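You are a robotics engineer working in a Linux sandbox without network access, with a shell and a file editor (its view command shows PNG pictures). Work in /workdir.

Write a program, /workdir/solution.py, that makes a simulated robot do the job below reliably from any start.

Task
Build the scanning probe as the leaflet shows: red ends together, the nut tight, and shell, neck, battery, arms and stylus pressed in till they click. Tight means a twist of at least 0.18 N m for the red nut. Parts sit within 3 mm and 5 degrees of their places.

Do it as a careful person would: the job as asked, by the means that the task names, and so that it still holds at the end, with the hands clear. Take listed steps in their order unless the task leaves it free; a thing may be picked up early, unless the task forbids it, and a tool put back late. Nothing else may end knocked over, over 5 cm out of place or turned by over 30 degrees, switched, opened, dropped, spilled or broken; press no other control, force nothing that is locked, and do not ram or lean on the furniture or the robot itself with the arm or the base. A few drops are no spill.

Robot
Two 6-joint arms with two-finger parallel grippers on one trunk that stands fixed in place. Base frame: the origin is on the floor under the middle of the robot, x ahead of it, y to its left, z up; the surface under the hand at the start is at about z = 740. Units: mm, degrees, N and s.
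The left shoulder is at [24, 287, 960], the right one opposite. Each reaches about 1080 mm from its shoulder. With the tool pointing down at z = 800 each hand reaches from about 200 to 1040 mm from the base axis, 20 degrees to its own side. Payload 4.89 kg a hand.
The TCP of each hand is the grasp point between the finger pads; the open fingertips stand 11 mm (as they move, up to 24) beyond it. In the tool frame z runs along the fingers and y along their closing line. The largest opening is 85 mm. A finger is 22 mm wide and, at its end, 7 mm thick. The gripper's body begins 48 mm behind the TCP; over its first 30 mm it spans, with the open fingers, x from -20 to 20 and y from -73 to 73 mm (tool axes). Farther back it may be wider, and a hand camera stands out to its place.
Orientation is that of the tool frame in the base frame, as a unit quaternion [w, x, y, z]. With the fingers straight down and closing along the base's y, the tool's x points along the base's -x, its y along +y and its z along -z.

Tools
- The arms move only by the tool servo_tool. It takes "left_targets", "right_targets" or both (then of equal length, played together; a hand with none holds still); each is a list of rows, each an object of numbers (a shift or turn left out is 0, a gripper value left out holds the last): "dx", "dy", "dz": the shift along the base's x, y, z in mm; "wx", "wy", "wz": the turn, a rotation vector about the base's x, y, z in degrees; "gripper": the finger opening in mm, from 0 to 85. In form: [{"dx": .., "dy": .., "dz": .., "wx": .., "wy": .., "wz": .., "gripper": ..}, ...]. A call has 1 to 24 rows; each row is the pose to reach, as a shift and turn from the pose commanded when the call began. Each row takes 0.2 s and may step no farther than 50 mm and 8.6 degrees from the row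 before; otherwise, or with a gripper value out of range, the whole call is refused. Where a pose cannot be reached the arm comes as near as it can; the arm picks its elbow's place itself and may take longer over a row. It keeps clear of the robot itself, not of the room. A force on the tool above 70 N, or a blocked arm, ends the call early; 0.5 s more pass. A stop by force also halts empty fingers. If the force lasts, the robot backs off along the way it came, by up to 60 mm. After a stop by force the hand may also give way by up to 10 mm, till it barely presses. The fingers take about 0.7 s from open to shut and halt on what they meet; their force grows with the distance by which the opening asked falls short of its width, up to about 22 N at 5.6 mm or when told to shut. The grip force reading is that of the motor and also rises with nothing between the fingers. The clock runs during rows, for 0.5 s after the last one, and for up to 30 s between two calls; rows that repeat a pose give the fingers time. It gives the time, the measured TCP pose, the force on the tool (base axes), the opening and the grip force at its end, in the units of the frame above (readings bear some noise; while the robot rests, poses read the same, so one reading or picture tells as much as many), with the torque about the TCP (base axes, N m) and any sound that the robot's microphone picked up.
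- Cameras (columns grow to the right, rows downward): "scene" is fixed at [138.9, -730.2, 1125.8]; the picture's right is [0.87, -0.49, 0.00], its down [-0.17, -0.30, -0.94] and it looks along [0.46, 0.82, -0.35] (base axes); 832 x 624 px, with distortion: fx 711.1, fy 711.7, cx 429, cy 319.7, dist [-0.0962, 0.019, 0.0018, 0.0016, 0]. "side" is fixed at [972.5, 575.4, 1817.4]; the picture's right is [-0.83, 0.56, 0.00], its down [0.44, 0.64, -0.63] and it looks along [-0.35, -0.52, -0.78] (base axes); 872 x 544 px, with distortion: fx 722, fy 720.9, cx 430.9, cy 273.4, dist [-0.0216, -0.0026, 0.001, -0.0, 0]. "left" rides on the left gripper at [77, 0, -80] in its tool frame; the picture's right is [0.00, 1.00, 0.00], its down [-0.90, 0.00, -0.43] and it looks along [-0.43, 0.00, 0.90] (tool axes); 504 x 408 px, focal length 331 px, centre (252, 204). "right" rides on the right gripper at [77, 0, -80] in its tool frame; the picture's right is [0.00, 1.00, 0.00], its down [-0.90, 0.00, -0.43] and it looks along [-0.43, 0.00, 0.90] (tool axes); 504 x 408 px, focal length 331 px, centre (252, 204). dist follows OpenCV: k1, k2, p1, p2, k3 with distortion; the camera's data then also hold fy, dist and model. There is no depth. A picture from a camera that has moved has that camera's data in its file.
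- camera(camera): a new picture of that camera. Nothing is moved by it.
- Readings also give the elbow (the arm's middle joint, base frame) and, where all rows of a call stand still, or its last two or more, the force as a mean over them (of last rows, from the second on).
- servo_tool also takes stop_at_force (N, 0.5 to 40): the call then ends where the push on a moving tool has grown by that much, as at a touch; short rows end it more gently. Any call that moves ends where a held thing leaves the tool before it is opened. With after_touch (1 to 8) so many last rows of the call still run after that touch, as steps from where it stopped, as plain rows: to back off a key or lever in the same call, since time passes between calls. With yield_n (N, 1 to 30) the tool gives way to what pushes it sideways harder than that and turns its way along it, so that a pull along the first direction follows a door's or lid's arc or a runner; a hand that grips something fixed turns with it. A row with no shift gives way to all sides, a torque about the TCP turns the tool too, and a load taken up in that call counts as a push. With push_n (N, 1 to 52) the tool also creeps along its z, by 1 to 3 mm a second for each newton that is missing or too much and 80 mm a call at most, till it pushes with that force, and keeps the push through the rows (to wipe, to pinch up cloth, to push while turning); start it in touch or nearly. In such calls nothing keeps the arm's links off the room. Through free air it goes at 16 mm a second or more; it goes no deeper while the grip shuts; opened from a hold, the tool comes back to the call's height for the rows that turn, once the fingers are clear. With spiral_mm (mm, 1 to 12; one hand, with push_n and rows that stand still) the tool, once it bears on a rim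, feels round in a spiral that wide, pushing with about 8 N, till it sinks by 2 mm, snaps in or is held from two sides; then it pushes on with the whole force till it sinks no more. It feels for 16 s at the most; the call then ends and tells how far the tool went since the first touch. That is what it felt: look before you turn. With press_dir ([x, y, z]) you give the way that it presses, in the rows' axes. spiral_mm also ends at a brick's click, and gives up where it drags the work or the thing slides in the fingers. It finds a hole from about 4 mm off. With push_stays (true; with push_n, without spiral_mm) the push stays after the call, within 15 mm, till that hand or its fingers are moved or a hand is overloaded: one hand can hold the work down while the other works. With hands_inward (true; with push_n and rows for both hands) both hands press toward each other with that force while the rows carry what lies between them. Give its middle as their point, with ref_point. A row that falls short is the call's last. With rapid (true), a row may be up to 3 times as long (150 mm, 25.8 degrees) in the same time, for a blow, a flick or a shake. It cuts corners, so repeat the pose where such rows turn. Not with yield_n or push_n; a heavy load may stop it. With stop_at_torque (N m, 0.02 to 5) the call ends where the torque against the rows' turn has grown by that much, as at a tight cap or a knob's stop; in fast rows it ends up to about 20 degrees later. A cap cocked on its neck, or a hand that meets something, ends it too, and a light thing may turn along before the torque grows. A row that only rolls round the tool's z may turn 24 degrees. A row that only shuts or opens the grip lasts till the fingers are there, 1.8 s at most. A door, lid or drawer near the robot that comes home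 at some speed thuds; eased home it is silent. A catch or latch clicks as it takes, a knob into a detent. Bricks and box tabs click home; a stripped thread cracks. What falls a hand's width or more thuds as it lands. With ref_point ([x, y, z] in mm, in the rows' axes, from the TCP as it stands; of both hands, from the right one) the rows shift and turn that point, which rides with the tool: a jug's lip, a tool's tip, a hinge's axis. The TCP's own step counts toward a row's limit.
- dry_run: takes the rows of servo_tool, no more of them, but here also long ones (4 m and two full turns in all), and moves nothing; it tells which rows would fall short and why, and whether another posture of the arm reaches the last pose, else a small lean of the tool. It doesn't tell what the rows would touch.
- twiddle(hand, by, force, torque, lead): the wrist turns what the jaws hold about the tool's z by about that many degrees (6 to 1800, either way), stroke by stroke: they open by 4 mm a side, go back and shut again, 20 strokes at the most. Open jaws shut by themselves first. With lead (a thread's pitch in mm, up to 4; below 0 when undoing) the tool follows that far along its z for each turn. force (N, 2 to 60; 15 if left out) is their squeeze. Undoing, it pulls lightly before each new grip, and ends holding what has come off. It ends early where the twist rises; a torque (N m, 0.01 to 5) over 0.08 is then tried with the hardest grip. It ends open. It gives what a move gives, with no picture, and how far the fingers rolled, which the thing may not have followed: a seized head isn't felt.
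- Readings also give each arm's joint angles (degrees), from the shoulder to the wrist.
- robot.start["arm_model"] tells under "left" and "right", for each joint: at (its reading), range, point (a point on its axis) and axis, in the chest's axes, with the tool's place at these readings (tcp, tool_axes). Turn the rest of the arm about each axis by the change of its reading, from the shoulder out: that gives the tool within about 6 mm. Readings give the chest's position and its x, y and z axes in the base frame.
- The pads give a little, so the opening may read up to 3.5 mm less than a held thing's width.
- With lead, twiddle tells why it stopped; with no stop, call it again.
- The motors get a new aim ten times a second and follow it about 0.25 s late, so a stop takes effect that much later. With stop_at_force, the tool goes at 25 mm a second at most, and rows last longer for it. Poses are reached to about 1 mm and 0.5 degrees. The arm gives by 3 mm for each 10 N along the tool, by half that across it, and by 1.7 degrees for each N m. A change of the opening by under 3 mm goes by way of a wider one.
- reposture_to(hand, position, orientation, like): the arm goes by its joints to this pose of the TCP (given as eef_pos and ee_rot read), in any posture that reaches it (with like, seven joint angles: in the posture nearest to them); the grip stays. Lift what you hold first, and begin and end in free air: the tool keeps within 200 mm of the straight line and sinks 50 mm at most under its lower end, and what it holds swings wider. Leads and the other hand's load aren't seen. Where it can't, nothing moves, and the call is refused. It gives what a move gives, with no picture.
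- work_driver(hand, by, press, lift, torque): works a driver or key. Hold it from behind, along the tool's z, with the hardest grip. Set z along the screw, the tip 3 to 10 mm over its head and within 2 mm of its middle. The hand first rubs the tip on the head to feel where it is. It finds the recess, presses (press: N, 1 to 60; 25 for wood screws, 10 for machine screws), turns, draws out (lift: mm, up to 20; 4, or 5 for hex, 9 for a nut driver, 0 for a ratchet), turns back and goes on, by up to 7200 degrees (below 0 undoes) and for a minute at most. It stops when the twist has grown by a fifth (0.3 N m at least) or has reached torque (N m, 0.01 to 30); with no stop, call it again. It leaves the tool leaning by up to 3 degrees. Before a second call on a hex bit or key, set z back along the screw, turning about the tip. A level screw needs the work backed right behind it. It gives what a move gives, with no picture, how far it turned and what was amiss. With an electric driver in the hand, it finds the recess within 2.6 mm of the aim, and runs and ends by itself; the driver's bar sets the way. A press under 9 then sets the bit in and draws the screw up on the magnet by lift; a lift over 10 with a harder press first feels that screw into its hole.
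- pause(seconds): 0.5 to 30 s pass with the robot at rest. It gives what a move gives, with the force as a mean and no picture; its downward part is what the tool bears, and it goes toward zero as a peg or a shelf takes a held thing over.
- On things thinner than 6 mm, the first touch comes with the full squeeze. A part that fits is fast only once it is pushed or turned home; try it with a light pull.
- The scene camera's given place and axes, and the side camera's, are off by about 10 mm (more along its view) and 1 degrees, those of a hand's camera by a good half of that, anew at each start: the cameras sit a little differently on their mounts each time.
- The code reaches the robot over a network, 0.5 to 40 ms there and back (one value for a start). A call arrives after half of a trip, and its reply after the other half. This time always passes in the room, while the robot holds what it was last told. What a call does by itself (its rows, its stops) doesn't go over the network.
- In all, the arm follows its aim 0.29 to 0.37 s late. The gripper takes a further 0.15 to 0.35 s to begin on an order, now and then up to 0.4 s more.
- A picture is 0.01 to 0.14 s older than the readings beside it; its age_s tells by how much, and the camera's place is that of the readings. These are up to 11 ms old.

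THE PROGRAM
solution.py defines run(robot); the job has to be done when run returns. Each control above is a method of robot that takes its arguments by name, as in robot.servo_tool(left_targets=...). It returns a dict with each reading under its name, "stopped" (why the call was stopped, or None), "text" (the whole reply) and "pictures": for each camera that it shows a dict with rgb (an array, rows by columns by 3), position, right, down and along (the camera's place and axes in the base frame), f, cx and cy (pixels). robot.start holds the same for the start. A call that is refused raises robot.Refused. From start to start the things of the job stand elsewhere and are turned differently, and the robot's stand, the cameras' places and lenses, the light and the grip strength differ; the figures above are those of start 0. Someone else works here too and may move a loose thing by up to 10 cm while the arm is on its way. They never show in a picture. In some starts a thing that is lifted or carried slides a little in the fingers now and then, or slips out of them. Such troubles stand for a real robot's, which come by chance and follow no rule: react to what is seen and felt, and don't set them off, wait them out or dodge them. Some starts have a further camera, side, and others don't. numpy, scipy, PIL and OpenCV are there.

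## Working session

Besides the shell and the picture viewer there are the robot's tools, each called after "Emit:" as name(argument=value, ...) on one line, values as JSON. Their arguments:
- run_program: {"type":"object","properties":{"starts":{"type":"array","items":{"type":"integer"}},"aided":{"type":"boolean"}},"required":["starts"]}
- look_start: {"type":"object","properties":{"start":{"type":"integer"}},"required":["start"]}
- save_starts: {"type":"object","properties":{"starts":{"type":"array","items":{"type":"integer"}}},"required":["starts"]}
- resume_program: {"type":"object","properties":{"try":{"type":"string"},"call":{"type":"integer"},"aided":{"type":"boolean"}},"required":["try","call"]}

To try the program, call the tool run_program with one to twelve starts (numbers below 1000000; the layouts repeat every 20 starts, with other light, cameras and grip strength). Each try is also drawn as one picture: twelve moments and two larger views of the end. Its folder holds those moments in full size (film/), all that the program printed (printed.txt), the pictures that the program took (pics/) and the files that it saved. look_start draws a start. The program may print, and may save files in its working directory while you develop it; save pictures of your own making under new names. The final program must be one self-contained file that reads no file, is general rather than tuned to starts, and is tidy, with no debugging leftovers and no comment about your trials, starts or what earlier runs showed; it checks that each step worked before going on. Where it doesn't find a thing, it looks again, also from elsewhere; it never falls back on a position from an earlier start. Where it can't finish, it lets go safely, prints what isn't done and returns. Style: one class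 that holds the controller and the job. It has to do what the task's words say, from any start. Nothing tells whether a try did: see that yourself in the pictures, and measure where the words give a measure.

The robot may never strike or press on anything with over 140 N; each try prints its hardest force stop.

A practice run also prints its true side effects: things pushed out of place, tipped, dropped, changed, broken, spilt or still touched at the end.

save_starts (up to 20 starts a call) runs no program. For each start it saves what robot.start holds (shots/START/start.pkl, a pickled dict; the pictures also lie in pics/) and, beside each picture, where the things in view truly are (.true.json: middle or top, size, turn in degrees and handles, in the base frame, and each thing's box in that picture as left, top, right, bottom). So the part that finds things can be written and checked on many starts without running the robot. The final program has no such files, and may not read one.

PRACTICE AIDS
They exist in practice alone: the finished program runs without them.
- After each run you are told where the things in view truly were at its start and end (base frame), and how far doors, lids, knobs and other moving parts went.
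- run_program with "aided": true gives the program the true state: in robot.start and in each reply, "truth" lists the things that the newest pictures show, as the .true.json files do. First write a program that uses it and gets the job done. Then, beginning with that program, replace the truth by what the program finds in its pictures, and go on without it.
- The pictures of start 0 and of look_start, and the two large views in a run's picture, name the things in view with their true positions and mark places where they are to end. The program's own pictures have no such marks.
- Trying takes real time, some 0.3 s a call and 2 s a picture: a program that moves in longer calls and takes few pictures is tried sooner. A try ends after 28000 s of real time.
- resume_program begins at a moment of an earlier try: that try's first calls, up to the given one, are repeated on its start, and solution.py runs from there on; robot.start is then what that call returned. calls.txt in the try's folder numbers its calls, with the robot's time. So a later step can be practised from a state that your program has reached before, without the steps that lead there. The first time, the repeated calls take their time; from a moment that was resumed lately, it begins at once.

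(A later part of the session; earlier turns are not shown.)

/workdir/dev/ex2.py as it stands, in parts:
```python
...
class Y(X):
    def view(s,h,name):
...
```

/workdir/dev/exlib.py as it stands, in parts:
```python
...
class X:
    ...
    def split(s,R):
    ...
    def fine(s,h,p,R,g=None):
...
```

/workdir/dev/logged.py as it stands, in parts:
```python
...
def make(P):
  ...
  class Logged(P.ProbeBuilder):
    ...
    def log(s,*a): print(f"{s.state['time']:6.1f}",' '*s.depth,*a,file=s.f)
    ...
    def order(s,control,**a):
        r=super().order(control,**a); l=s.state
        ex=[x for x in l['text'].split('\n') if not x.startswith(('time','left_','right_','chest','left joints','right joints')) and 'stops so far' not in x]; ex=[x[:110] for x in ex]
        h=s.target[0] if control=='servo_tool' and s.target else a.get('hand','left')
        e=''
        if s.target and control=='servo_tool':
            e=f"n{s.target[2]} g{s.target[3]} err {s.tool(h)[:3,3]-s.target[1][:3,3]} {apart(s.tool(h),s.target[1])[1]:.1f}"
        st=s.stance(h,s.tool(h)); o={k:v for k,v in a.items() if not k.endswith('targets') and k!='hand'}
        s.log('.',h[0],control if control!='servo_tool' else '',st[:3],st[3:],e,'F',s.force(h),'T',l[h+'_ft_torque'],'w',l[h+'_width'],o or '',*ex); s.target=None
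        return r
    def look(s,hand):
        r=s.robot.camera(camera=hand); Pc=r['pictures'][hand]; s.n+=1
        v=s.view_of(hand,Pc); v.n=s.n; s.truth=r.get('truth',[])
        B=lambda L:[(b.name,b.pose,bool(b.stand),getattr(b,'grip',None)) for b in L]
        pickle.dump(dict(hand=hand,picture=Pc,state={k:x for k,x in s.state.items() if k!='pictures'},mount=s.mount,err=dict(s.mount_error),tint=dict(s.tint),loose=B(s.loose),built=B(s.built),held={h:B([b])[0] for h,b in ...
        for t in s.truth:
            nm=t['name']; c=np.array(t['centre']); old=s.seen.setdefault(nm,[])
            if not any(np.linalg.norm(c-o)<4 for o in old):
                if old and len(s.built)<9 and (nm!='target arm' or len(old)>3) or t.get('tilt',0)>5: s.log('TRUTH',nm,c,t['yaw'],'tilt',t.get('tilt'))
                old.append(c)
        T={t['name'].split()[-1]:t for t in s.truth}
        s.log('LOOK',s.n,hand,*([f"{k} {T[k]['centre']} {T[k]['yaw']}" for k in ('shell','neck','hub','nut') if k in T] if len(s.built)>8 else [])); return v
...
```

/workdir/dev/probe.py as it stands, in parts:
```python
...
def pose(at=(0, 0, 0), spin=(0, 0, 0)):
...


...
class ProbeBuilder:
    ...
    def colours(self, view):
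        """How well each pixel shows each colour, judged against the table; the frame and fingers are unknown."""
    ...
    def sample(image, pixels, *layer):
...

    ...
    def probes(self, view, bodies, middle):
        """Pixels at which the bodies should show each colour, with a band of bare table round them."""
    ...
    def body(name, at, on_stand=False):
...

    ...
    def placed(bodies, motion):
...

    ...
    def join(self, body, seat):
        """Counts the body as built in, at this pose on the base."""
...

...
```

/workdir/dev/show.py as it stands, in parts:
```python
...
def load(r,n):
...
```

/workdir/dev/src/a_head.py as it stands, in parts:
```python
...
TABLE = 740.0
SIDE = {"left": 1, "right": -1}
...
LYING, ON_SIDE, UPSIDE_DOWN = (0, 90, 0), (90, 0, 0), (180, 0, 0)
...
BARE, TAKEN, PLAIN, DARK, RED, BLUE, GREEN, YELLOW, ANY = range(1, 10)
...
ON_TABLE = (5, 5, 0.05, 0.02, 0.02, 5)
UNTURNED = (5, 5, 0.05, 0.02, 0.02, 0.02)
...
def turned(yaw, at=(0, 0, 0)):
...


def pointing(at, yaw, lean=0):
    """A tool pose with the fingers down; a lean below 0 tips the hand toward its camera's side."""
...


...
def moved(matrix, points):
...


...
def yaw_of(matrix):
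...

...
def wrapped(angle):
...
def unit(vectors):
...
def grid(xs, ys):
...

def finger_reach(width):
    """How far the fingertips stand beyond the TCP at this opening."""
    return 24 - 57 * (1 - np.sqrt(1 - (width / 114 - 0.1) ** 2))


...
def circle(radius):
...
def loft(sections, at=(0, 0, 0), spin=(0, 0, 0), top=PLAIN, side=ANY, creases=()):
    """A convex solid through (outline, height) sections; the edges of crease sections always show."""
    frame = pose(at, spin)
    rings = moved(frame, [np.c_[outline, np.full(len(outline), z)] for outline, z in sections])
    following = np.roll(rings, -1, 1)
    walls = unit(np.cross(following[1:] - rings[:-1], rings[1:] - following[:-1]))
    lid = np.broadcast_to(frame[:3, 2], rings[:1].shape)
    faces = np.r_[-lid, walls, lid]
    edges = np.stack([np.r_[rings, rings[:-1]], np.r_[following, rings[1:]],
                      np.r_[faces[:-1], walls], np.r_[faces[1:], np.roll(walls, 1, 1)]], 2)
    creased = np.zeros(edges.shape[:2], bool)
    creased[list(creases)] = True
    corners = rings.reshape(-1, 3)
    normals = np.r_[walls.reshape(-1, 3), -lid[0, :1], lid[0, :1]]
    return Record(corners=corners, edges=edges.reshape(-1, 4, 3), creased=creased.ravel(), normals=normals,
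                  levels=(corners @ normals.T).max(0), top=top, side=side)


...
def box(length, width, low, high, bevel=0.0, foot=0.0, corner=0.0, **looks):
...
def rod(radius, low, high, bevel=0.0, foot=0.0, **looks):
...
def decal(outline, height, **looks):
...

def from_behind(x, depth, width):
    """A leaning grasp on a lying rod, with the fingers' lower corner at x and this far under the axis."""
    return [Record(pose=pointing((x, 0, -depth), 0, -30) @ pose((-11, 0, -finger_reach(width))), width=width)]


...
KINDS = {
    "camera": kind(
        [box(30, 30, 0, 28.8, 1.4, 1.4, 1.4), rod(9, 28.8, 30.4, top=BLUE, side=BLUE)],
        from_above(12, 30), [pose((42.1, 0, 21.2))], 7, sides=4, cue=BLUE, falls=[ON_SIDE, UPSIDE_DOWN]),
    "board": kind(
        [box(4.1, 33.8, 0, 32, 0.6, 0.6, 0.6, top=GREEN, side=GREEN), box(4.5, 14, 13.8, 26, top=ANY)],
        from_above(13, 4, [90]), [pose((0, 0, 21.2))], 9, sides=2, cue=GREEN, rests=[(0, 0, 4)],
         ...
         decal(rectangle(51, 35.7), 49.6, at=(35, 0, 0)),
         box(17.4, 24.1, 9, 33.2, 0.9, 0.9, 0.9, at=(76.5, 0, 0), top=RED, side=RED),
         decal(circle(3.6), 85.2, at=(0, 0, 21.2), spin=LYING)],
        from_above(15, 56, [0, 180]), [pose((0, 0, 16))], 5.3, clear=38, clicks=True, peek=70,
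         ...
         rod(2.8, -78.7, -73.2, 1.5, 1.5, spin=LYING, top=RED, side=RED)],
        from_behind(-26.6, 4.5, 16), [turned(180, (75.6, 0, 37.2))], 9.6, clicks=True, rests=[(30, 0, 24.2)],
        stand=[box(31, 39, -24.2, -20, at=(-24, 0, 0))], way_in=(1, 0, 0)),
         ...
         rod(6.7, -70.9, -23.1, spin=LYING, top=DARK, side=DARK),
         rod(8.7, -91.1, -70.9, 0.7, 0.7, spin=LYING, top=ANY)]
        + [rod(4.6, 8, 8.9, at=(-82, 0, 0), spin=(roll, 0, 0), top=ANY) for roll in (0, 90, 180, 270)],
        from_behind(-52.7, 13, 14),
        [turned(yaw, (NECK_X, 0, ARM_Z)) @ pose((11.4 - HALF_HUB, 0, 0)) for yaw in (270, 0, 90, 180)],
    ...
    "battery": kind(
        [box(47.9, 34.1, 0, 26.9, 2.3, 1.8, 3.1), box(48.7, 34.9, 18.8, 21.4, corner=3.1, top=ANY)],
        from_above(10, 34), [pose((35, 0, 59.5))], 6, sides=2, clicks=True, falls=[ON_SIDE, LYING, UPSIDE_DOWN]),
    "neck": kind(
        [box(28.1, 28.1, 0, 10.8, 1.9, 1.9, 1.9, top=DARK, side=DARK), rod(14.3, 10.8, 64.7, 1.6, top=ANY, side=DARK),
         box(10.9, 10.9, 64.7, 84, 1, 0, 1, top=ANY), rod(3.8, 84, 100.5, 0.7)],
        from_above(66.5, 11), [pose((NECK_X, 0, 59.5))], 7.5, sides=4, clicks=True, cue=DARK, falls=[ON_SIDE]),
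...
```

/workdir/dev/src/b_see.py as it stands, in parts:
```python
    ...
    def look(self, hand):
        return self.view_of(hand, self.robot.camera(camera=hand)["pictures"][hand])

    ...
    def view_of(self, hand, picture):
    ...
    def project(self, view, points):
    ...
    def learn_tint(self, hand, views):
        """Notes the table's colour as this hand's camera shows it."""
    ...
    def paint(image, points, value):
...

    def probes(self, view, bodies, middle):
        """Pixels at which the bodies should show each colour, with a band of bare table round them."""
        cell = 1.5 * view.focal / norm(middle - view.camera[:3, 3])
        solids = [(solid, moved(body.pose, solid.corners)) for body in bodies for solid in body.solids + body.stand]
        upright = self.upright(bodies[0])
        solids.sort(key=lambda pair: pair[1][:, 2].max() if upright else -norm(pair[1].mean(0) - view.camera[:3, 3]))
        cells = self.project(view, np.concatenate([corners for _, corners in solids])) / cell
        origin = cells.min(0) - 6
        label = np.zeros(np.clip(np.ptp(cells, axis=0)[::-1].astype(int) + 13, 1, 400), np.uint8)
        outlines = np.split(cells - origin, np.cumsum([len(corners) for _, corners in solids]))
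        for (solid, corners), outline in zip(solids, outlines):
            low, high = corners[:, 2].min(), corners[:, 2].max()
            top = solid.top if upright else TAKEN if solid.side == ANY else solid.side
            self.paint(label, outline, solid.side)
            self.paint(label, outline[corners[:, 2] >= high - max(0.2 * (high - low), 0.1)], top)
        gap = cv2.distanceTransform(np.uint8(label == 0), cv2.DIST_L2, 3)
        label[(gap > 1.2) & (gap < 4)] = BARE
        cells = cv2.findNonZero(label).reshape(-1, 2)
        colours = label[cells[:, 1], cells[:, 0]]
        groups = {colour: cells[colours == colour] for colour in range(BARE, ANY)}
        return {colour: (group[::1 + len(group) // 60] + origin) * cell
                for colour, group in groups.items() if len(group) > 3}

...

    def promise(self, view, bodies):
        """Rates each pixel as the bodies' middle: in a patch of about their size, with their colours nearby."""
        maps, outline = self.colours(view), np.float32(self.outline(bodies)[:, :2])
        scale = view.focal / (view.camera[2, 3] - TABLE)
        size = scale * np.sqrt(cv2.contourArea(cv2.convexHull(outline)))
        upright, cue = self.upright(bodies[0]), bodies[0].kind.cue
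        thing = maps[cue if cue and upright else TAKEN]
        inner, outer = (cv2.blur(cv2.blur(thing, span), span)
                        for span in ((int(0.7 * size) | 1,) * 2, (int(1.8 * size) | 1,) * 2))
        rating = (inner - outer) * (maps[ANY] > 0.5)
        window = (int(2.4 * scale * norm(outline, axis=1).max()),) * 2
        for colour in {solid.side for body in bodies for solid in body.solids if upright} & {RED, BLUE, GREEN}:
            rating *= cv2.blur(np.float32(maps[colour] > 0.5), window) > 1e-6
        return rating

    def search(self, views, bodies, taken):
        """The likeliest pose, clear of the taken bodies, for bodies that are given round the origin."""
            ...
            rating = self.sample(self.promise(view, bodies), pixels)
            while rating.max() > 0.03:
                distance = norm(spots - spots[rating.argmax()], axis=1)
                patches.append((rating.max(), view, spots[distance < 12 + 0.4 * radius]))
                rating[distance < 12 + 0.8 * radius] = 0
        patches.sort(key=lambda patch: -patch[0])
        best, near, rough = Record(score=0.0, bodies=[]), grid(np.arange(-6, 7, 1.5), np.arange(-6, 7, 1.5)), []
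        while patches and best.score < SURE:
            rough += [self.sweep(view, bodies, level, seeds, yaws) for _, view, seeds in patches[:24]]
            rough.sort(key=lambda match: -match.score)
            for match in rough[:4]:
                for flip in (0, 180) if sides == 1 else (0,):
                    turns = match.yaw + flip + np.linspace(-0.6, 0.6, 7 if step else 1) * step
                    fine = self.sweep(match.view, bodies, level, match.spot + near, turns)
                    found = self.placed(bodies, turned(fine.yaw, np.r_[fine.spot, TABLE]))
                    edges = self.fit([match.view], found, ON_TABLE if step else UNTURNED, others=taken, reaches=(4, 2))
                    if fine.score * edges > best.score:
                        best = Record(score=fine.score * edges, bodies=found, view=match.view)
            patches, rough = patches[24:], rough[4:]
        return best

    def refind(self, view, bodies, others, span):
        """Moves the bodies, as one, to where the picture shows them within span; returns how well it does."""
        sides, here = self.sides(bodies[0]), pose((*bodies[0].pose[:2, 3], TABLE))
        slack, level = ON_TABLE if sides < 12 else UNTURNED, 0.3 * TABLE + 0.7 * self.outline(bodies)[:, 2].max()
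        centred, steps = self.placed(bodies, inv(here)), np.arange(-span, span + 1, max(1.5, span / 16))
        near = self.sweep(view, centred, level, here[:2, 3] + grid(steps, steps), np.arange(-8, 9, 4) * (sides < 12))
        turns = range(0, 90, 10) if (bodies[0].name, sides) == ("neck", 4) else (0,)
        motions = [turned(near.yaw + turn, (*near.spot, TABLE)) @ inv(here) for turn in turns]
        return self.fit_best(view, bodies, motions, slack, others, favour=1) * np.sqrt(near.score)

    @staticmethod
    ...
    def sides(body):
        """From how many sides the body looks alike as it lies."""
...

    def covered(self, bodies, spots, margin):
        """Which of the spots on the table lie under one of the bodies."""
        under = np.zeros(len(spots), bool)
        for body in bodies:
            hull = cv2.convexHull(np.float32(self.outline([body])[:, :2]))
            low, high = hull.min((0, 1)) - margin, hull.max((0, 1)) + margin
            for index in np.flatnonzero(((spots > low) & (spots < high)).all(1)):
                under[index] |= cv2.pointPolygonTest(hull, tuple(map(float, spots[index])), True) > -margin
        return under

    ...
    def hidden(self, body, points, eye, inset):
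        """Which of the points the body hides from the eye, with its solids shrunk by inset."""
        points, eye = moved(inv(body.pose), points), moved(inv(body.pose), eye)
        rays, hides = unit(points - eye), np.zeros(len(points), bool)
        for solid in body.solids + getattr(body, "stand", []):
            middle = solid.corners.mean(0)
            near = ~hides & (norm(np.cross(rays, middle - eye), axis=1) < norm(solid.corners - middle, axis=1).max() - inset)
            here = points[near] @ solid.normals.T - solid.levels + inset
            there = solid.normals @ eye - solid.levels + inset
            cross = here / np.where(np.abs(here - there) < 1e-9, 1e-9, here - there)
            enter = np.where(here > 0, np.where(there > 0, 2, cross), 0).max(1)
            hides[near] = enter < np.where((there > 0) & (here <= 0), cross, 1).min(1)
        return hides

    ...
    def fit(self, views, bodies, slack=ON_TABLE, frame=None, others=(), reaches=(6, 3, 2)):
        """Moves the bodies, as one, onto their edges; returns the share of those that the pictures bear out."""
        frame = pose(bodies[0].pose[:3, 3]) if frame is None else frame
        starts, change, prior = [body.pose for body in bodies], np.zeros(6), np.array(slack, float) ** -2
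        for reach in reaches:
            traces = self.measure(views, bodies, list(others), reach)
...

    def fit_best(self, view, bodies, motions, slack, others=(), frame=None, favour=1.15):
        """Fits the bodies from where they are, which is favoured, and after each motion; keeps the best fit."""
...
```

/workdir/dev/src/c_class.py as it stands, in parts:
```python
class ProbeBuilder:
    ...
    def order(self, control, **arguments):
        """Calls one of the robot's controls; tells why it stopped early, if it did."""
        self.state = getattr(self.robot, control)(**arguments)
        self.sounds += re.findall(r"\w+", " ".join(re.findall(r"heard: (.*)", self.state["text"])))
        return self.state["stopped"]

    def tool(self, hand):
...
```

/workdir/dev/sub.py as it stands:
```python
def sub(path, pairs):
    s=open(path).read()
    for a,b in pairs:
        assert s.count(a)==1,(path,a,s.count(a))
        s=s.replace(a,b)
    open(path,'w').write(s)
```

View /tmp/m.png

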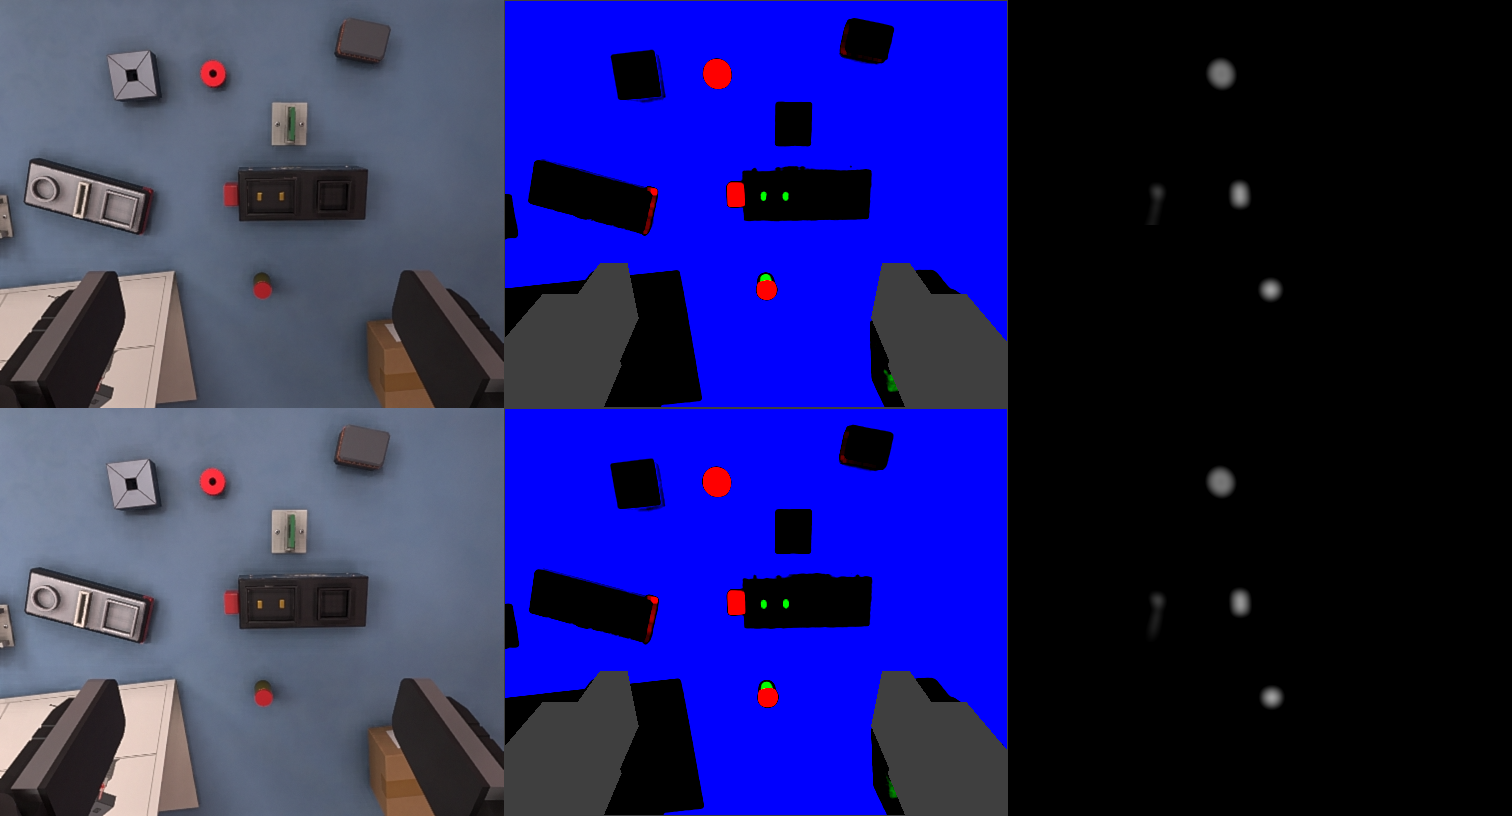

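```bash
cd /workdir/dev; cat > t_a.py <<'E'
from show import *
np.set_printoptions(precision=2,suppress=True,linewidth=200)
for n in (3,11):
    b,v=load('014_start134',n); b.tint=load('014_start134',9)[0].tint; M=b.colours(v); print(v.camera[:3,3],v.camera[:3,2])
    L=[b.body('laser',pose())]
    for x in (821,824,827,830,833,836):
        F=b.placed(L,pose((x,124,TABLE))); pr=b.probes(v,F,np.r_[x,124,761]); print(x,{c:(len(p),round(float(b.sample(b.colours(v),p,c).mean()),2)) for c,p in pr.items()})
E
python3 t_a.py
```

```text
[ 644.8  109.8 1147.5] [ 0.2   0.   -0.98]
821 {1: (56, 0.74), 5: (51, 0.66)}
824 {1: (56, 0.75), 5: (50, 0.81)}
827 {1: (57, 0.81), 5: (51, 0.94)}
830 {1: (57, 0.98), 5: (49, 1.0), 8: (4, 0.0)}
833 {1: (57, 0.92), 5: (50, 0.91)}
836 {1: (58, 0.83), 5: (51, 0.7)}
[ 644.2  109.7 1147.7] [ 0.2   0.   -0.98]
821 {1: (56, 0.71), 5: (50, 0.64)}
824 {1: (56, 0.74), 5: (50, 0.76)}
827 {1: (57, 0.82), 5: (50, 0.92)}
830 {1: (57, 0.95), 5: (49, 1.0)}
833 {1: (57, 0.93), 5: (50, 0.93)}
836 {1: (58, 0.79), 5: (51, 0.73)}
```

```bash
cd /workdir/dev; cp -r src src_v2; cat > e1.py <<'E'
from sub import sub
sub('src/a_head.py',[
('''def from_behind(x, depth, width):
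    """A leaning grasp on a lying rod, with the fingers' lower corner at x and this far under the axis."""
    return [Record(pose=pointing((x, 0, -depth), 0, -30) @ pose((-11, 0, -finger_reach(width))), width=width)]''',
'''def from_behind(x, depth, width, lean):
    """A leaning grasp on a lying rod, with the fingers' lower corner at x and this far under the axis."""
    return [Record(pose=pointing((x, 0, -depth), 0, lean) @ pose((-11, 0, -finger_reach(width))), width=width)]'''),
('''box(17.4, 24.1, 9, 33.2, 0.9, 0.9, 0.9, at=(76.5, 0, 0), top=RED, side=RED),
         decal(circle(3.6), 85.2, at=(0, 0, 21.2), spin=LYING)],''',
'''box(17.4, 24.1, 12.2, 36.3, 0.9, 0.9, 0.9, at=(76.5, 0, 0), top=RED, side=RED),
         decal(circle(4.4), 85.2, at=(0, 0, 24.3), spin=LYING, top=ANY)],'''),
('from_behind(-26.6, 4.5, 16), [turned(180, (75.6, 0, 37.2))]','from_behind(-27.3, 3.8, 16, -38), [turned(180, (75.6, 0, 40.3))]'),
('from_behind(-52.7, 13, 14)','from_behind(-52.7, 13, 14, -30)'),
('''[box(30, 30, 0, 28.8, 1.4, 1.4, 1.4), rod(9, 28.8, 30.4, top=BLUE, side=BLUE)],''',
'''[box(30, 30, 0, 28.8, 1.4, 1.4, 1.4), rod(9, 28.8, 30.4, top=BLUE, side=BLUE),
         decal(circle(10), -0.02, top=ANY)],'''),
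('''box(4.5, 14, 13.8, 26, top=ANY)],''','''box(4.5, 14, 13.8, 26, top=PLAIN),
         box(4.3, 30.5, 1, 7, top=YELLOW)],'''),
('''rod(8.7, -91.1, -70.9, 0.7, 0.7, spin=LYING, top=ANY)]''','''rod(8.7, -91.1, -70.9, 0.7, 0.7, spin=LYING, top=TAKEN)]'''),
('''top=ANY, side=DARK),
         box(10.9, 10.9, 64.7, 84, 1, 0, 1, top=ANY)''','''top=TAKEN, side=DARK),
         box(10.9, 10.9, 64.7, 84, 1, 0, 1, top=TAKEN)'''),
('''box(48.7, 34.9, 18.8, 21.4, corner=3.1, top=ANY)''','''box(48.7, 34.9, 18.8, 21.4, corner=3.1, top=RED)'''),
])
s=open('src/b_see.py').read()
a,b=s.index('    def probes('),s.index('    def promise(')
s=s[:a]+'''    def surface(self, view, bodies, pixels):
        """The colour that the bodies should show at each pixel; faces that don't look up may mirror the table."""
        eye = self.eye(view)
        rays = np.c_[(pixels - view.centre) / view.focal, np.ones(len(pixels))] @ eye[:3, :3].T
        colours, depths = np.full(len(pixels), ANY), np.full(len(pixels), np.inf)
        for body in bodies:
            start, ways = moved(inv(body.pose), eye[:3, 3]), unit(rays) @ body.pose[:3, :3]
            for solid in body.solids + body.stand:
                near = np.flatnonzero(passing(solid, start, ways))
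                slopes = ways[near] @ solid.normals.T + 1e-9
                crossings = (solid.levels - solid.normals @ start) / slopes
                entries = np.where(slopes < 0, crossings, 0)
                hit = entries.max(1) < np.minimum(np.where(slopes > 0, crossings, np.inf).min(1), depths[near])
                upward = solid.normals[entries[hit].argmax(1)] @ body.pose[2, :3] > 0.75
                colours[near[hit]], depths[near[hit]] = np.where(upward, solid.top, solid.side), entries[hit].max(1)
        return colours

    def probes(self, view, bodies):
        """Pixels at which the bodies should show each colour, with a band of bare table round them."""
        solids = [moved(body.pose, solid.corners) for body in bodies for solid in body.solids + body.stand]
        cell = 1.5 * view.focal / norm(solids[0].mean(0) - view.camera[:3, 3])
        cells = self.project(view, np.concatenate(solids)) / cell
        origin = cells.min(0) - 6
        shape = np.zeros(np.clip(np.ptp(cells, axis=0)[::-1].astype(int) + 13, 1, 400), np.uint8)
        for outline in np.split(cells - origin, np.cumsum([len(corners) for corners in solids])[:-1]):
            self.paint(shape, outline, 1)
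        gap = cv2.distanceTransform(1 - shape, cv2.DIST_L2, 3)
        band, inside = ((np.argwhere(mask)[:, ::-1] + origin) * cell for mask in ((gap > 1.2) & (gap < 4), gap == 0))
        inside = thinned(inside, 400)
        colours = self.surface(view, bodies, inside)
        groups = {BARE: band, **{colour: inside[colours == colour] for colour in range(TAKEN, ANY)}}
        return {colour: thinned(group, 50) for colour, group in groups.items() if len(group)}

    def likeness(self, view, bodies, shifts=np.zeros((1, 2))):
        """How well the picture shows the bodies' colours, shifted by each of these steps in pixels."""
        logs, weights = np.zeros(len(shifts)), 0
        for colour, pixels in self.probes(view, bodies).items():
            hits = self.sample(self.colours(view), shifts[:, None] + pixels, colour).sum(1)
            weight = min(len(pixels) / 20, 1)
            logs, weights = logs + weight * np.log((hits + 1) / (len(pixels) + 1)), weights + weight
        return np.exp(2 * logs / max(weights, 2)) * (weights > 0)

    def sweep(self, view, bodies, spots, yaws):
        """The best of these places and turns for bodies that are given round the origin."""
        level, middle = TABLE + 0.7 * self.outline(bodies)[:, 2].max(), spots.mean(0)
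        shifts = self.project(view, np.c_[spots, np.full(len(spots), level)]) - self.project(view, (*middle, level))
        scores = np.array([self.likeness(view, self.placed(bodies, turned(yaw, (*middle, TABLE))), shifts) for yaw in yaws])
        turn, spot = np.unravel_index(scores.argmax(), scores.shape)
        return Record(score=scores.max(), spot=spots[spot], yaw=yaws[turn], view=view,
                      motion=turned(yaws[turn], (*spots[spot], TABLE)))

'''+s[b:]
open('src/b_see.py','w').write(s)
sub('src/a_head.py',[('''def finger_reach(''','''def thinned(items, most):
    return items[np.linspace(0, len(items) - 1, min(len(items), most)).astype(int)]


def passing(solid, start, ways):
    """Which of the rays from start come near the solid."""
    return (ways @ (solid.middle - start)) ** 2 > norm(solid.middle - start) ** 2 - solid.radius ** 2


def finger_reach('''),
('''                  levels=(corners @ normals.T).max(0), top=top, side=side)''',
'''                  levels=(corners @ normals.T).max(0), middle=corners.mean(0),
                  radius=norm(corners - corners.mean(0), axis=1).max(), top=top, side=side)''')])
sub('src/b_see.py',[
('''        return self.view_of(hand, self.robot.camera(camera=hand)["pictures"][hand])''',
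'''        return self.view_of(hand, self.listen(self.robot.camera(camera=hand))["pictures"][hand])'''),
('''{solid.side for body in bodies for solid in body.solids if upright}''','''{solid.side for solid in bodies[0].solids if upright}'''),
('self.sweep(view, bodies, level, seeds, yaws)','self.sweep(view, bodies, seeds, yaws)'),
('''                    fine = self.sweep(match.view, bodies, level, match.spot + near, turns)
                    found = self.placed(bodies, turned(fine.yaw, np.r_[fine.spot, TABLE]))
''','''                    fine = self.sweep(match.view, bodies, match.spot + near, turns)
                    found = self.placed(bodies, fine.motion)
'''),
('''            middle = solid.corners.mean(0)
            near = ~hides & (norm(np.cross(rays, middle - eye), axis=1) < norm(solid.corners - middle, axis=1).max() - inset)
''','''            near = ~hides & passing(solid, eye, rays)
'''),
('''        sides, here = self.sides(bodies[0]), pose((*bodies[0].pose[:2, 3], TABLE))
        slack, level = ON_TABLE if sides < 12 else UNTURNED, 0.3 * TABLE + 0.7 * self.outline(bodies)[:, 2].max()
        centred, steps = self.placed(bodies, inv(here)), np.arange(-span, span + 1, max(1.5, span / 16))
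        near = self.sweep(view, centred, level, here[:2, 3] + grid(steps, steps), np.arange(-8, 9, 4) * (sides < 12))
        turns = range(0, 90, 10) if (bodies[0].name, sides) == ("neck", 4) else (0,)
        motions = [turned(near.yaw + turn, (*near.spot, TABLE)) @ inv(here) for turn in turns]
        return self.fit_best(view, bodies, motions, slack, others, favour=1) * np.sqrt(near.score)
''','''        sides, here = self.sides(bodies[0]), pose((*self.middle(bodies), TABLE))
        steps, slack = np.arange(-span, span + 1, max(1.5, span / 16)), ON_TABLE if sides < 12 else UNTURNED
        near = self.sweep(view, self.placed(bodies, inv(here)), here[:2, 3] + grid(steps, steps),
                          range(-8, 9, 4) if sides < 12 else [0])
        turns = range(0, 90, 10) if (bodies[0].name, sides) == ("neck", 4) else {0, near.yaw}
        motions = [turned(turn, (*near.spot, TABLE)) @ inv(here) for turn in turns]
        return self.fit_best(view, bodies, motions, slack, others, here, favour=1) * np.sqrt(near.score)
'''),
('''    def covered(self''','''    def middle(self, bodies):
        points = self.outline(bodies)[:, :2]
        return (points.min(0) + points.max(0)) / 2

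    def covered(self'''),
('''        frame = pose(bodies[0].pose[:3, 3]) if frame is None else frame
''','''        frame = pose(bodies[0].pose[:3, 3]) if frame is None else frame
'''),
])
sub('src/c_class.py',[
('''        self.state = getattr(self.robot, control)(**arguments)
        self.sounds += re.findall(r"\\w+", " ".join(re.findall(r"heard: (.*)", self.state["text"])))
        return self.state["stopped"]
''','''        self.state = self.listen(getattr(self.robot, control)(**arguments))
        return self.state["stopped"]

    def listen(self, reply):
        self.sounds += re.findall(r"\\w+", " ".join(re.findall(r"heard: (.*)", reply["text"])))
        return reply
''')])
sub('logged.py',[("r=s.robot.camera(camera=hand);","r=s.listen(s.robot.camera(camera=hand));\n        if 'heard' in r['text']: s.log('CAMERA heard',r['text'][-80:])\n       "),("ex=[x[:110] for x in ex]","ex=[x.replace('the force on the tool changed by as much as was asked; the commanded pose','FORCE').replace('out of reach, approached as far as the arm can','REACH')[:150] for x in ex]"),
("o={k:v for k,v in a.items() if not k.endswith('targets') and k!='hand'}","o=' '.join(f'{k[-5:]}={v:.1f}' for k,v in a.items() if not k.endswith('targets') and k!='hand')")])
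E
python3 e1.py; sed -i 's/^        Pc=r/        Pc=r/' logged.py; sed -n 24,30p logged.py | cut -c1-150; sh mk.sh
cat > t_find2.py <<'E'
from show import *
import glob,time
NAME={'camera':'camera module','board':'circuit board','shell':'scanner shell','stylus':'probe stylus','arm':'target arm','nut':'red nut','laser':'laser module','base':'scanner base','hub':'target hub','battery':'grey battery','neck':'scanner neck'}
def one(d):
    r=os.path.basename(d); L=[load(r,n) for n in range(1,9)]; b=L[0][0]; views=[v for _,v in L]; T={}
    for v in views:
        for t in v.truth: T.setdefault(t['name'],[]).append(t)
    for h in SIDE: b.learn_tint(h,[v for v in views if v.hand==h])
    b.loose=[]; out=[]; t0=time.time()
    for name,part in KINDS.items():
        m=b.search(views,[b.body(name,rest,True) for rest in part.rests],b.loose); b.loose+=m.bodies
        bad=''
        if not m.bodies: bad='NONE'
        else:
            c=b.middle([b.body(name,m.bodies[0].pose)]); t=min(T[NAME[name]],key=lambda t:norm(t['centre'][:2]-c)); e=norm(t['centre'][:2]-c)
            if e>20: bad=f'!!pos{e:.0f}'
            if name in('base','shell') and abs(wrapped(yaw_of(m.bodies[0].pose)-t['yaw']))>10: bad+='!!yaw'
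        out.append(f"{name[:3]} {m.score:.2f}{bad}")
    return r[-8:]+' '+' '.join(out)+f' t{time.time()-t0:.0f}'
if __name__=='__main__':
    import multiprocessing as mp
    ds=sorted(sum((glob.glob(f'/workdir/runs/{r}*') for r in sys.argv[1:]),[]))
    with mp.Pool(2) as p:
        for l in p.imap(one,ds): print(l,flush=True)
E
OMP_NUM_THREADS=1 OPENBLAS_NUM_THREADS=1 python3 t_find2.py 011 012 013 014
```

```text
        s.log('.',h[0],control if control!='servo_tool' else '',st[:3],st[3:],e,'F',s.force(h),'T',l[h+'_ft_torque'],'w',l[h+'_width'],o or '',*ex); s
        return r
    def look(s,hand):
        r=s.listen(s.robot.camera(camera=hand));
        if 'heard' in r['text']: s.log('CAMERA heard',r['text'][-80:])
        Pc=r['pictures'][hand]; s.n+=1
        v=s.view_of(hand,Pc); v.n=s.n; s.truth=r.get('truth',[])
start120 cam 0.74 boa 0.60 she 0.75 sty 0.71 arm 0.46 nut 0.73 las 0.66 bas 0.83 hub 0.82 bat 0.78 nec 0.72 t22
start121 cam 0.66 boa 0.57 she 0.64 sty 0.63 arm 0.68 nut 0.72 las 0.67 bas 0.85 hub 0.76 bat 0.50 nec 0.67 t23
start122 cam 0.60 boa 0.68 she 0.79 sty 0.71 arm 0.79 nut 0.77 las 0.68 bas 0.82 hub 0.77 bat 0.70 nec 0.71 t23
start123 cam 0.61 boa 0.53 she 0.47 sty 0.77 arm 0.70 nut 0.76 las 0.66 bas 0.79 hub 0.85 bat 0.68 nec 0.42 t23
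start124 cam 0.71 boa 0.68 she 0.64 sty 0.72 arm 0.64 nut 0.69 las 0.63 bas 0.69 hub 0.77 bat 0.54 nec 0.52 t18
start125 cam 0.47 boa 0.69 she 0.61 sty 0.74 arm 0.71 nut 0.75 las 0.70 bas 0.59 hub 0.84 bat 0.71 nec 0.77 t19
start126 cam 0.48 boa 0.67 she 0.77 sty 0.80 arm 0.74 nut 0.75 las 0.70 bas 0.53 hub 0.82 bat 0.68 nec 0.59 t22
start127 cam 0.64 boa 0.69 she 0.65 sty 0.66 arm 0.69 nut 0.71 las 0.73 bas 0.80 hub 0.78 bat 0.83 nec 0.75 t21
start130 cam 0.70 boa 0.61 she 0.73 sty 0.73 arm 0.72 nut 0.76 las 0.72 bas 0.71 hub 0.80 bat 0.66 nec 0.68 t23
start131 cam 0.69 boa 0.58 she 0.77 sty 0.71 arm 0.74 nut 0.76 las 0.65 bas 0.82 hub 0.76 bat 0.69 nec 0.71 t21
start132 cam 0.58 boa 0.64 she 0.62 sty 0.71 arm 0.76 nut 0.68 las 0.77 bas 0.67 hub 0.82 bat 0.69 nec 0.41 t26
start133 cam 0.69 boa 0.53 she 0.74 sty 0.73 arm 0.63 nut 0.74 las 0.73 bas 0.78 hub 0.77 bat 0.55 nec 0.76 t26
start134 cam 0.64 boa 0.69 she 0.66 sty 0.64 arm 0.71 nut 0.70 las 0.72 bas 0.59 hub 0.76 bat 0.45 nec 0.52 t24
start135 cam 0.63 boa 0.65 she 0.70 sty 0.69 arm 0.78 nut 0.75 las 0.67 bas 0.59 hub 0.81 bat 0.26 nec 0.65 t25
start136 cam 0.73 boa 0.59 she 0.77 sty 0.68 arm 0.72 nut 0.74 las 0.65 bas 0.85 hub 0.77 bat 0.62 nec 0.71 t20
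start137 cam 0.71 boa 0.61 she 0.73 sty 0.76 arm 0.45 nut 0.71 las 0.77 bas 0.68 hub 0.84 bat 0.66 nec 0.67 t24
```

```bash
cd /workdir/runs/013_start130; awk '/install battery/{f=1} f' log.txt | grep -v "^ *[0-9.]* *[<>]\|fit\|LOOK\|plan\|TRUTH" | tail -62 | awk '/PUSH/{p=$3" "$4; next} {match($0,/F \[[^]]*\]/); f=substr($0,RSTART,RLENGTH); match($0,/\[[^]]*\]/); h=($0 ~ /heard/)?substr($0,index($0,"heard"),12):""; if(p!=""||h!="") print p, substr($0,index($0,"["),21), f, h; p=""}'; python3 - <<'E'
import pickle,glob,numpy as np
for r,n in (('011_start121','camera module'),('011_start122','grey battery')):
    print([(f[-7:-4],round(v['state']['time']),t['centre'][:2]) for f in sorted(glob.glob(f'/workdir/runs/{r}/v*.pkl'))[14:34] for v in [pickle.load(open(f,'rb'))] for t in v['truth'] if t['name']==n][-7:])
E
```

```text
35 8 [421.1 167.9 849.1] [ F [-0.3  0.8  5.4] 
35 11 [421.1 167.9 849.1] [ F [-1.3  1.1  8.5] 
35 14 [421.1 167.8 849.1] [ F [-1.1  4.  13.2] 
35 17 [421.1 167.7 849.1] [ F [-0.8  3.6 13.7] 
35 20 [421.1 167.7 849. ] [ F [-3.7  2.5 19.3] heard: pop
35 25 [421.1 167.5 848.9] [ F [-3.3  4.6 24.4] 
35 3 [420.8 167.3 849.9] [ F [-0.1  0.2  0.3] 
35 6 [421.1 167.2 849.3] [ F [-0.8  0.3  2.6] 
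35 9 [421.1 167.2 849.2] [ F [-1.1  1.   5.3] 
-32.3 3 [420.9 234.1 923.3] [ F [0.4 0.  0.1] 
-32.3 6 [420.8 234.2 923. ] [ F [ 0.4 -0.5  2.2] 
-32.3 9 [420.9 234.2 923. ] [ F [-0.1 -0.1  5.4] 
-32.3 12 [421.  234.1 922.9] [ F [-1.1 -0.1  8.3] 
-32.3 15 [421.  234.1 922.9] [ F [-1.9  0.2 10.9] 
-32.3 18 [421.1 234.2 922.9] [ F [-2.3  0.4 16. ] 
-32.3 22 [421.3 234.1 922.9] [ F [-3.   0.9 18.8] 
35 3 [422.1 166.3 849.1] [ F [0.2 0.  0.2] 
35 6 [421.6 166.7 848.9] [ F [ 1.4 -1.1  2.1] 
35 9 [421.6 166.8 848.8] [ F [-0.1 -0.2  5.6] 
-32.3 3 [420.8 234.2 923.4] [ F [-0.  -0.1  0.1] 
-32.3 6 [420.9 234.3 922.8] [ F [-0.3  0.2  1.3] 
-32.3 9 [420.9 234.3 922.8] [ F [-0.4  0.4  5.5] 
[('028', 232, [400.0, 27.0]), ('029', 250, [400.0, 27.0]), ('030', 269, [399.0, 27.0]), ('031', 274, [399.0, 27.0]), ('032', 294, [399.0, 27.0]), ('033', 303, [399.0, 27.0]), ('034', 310, [399.0, 27.0])]
[('028', 267, [647.0, 366.0]), ('029', 271, [647.0, 366.0]), ('030', 290, [647.0, 366.0]), ('031', 302, [647.0, 366.0]), ('032', 308, [700.0, 432.0]), ('033', 313, [700.0, 432.0]), ('034', 317, [700.0, 432.0])]
```

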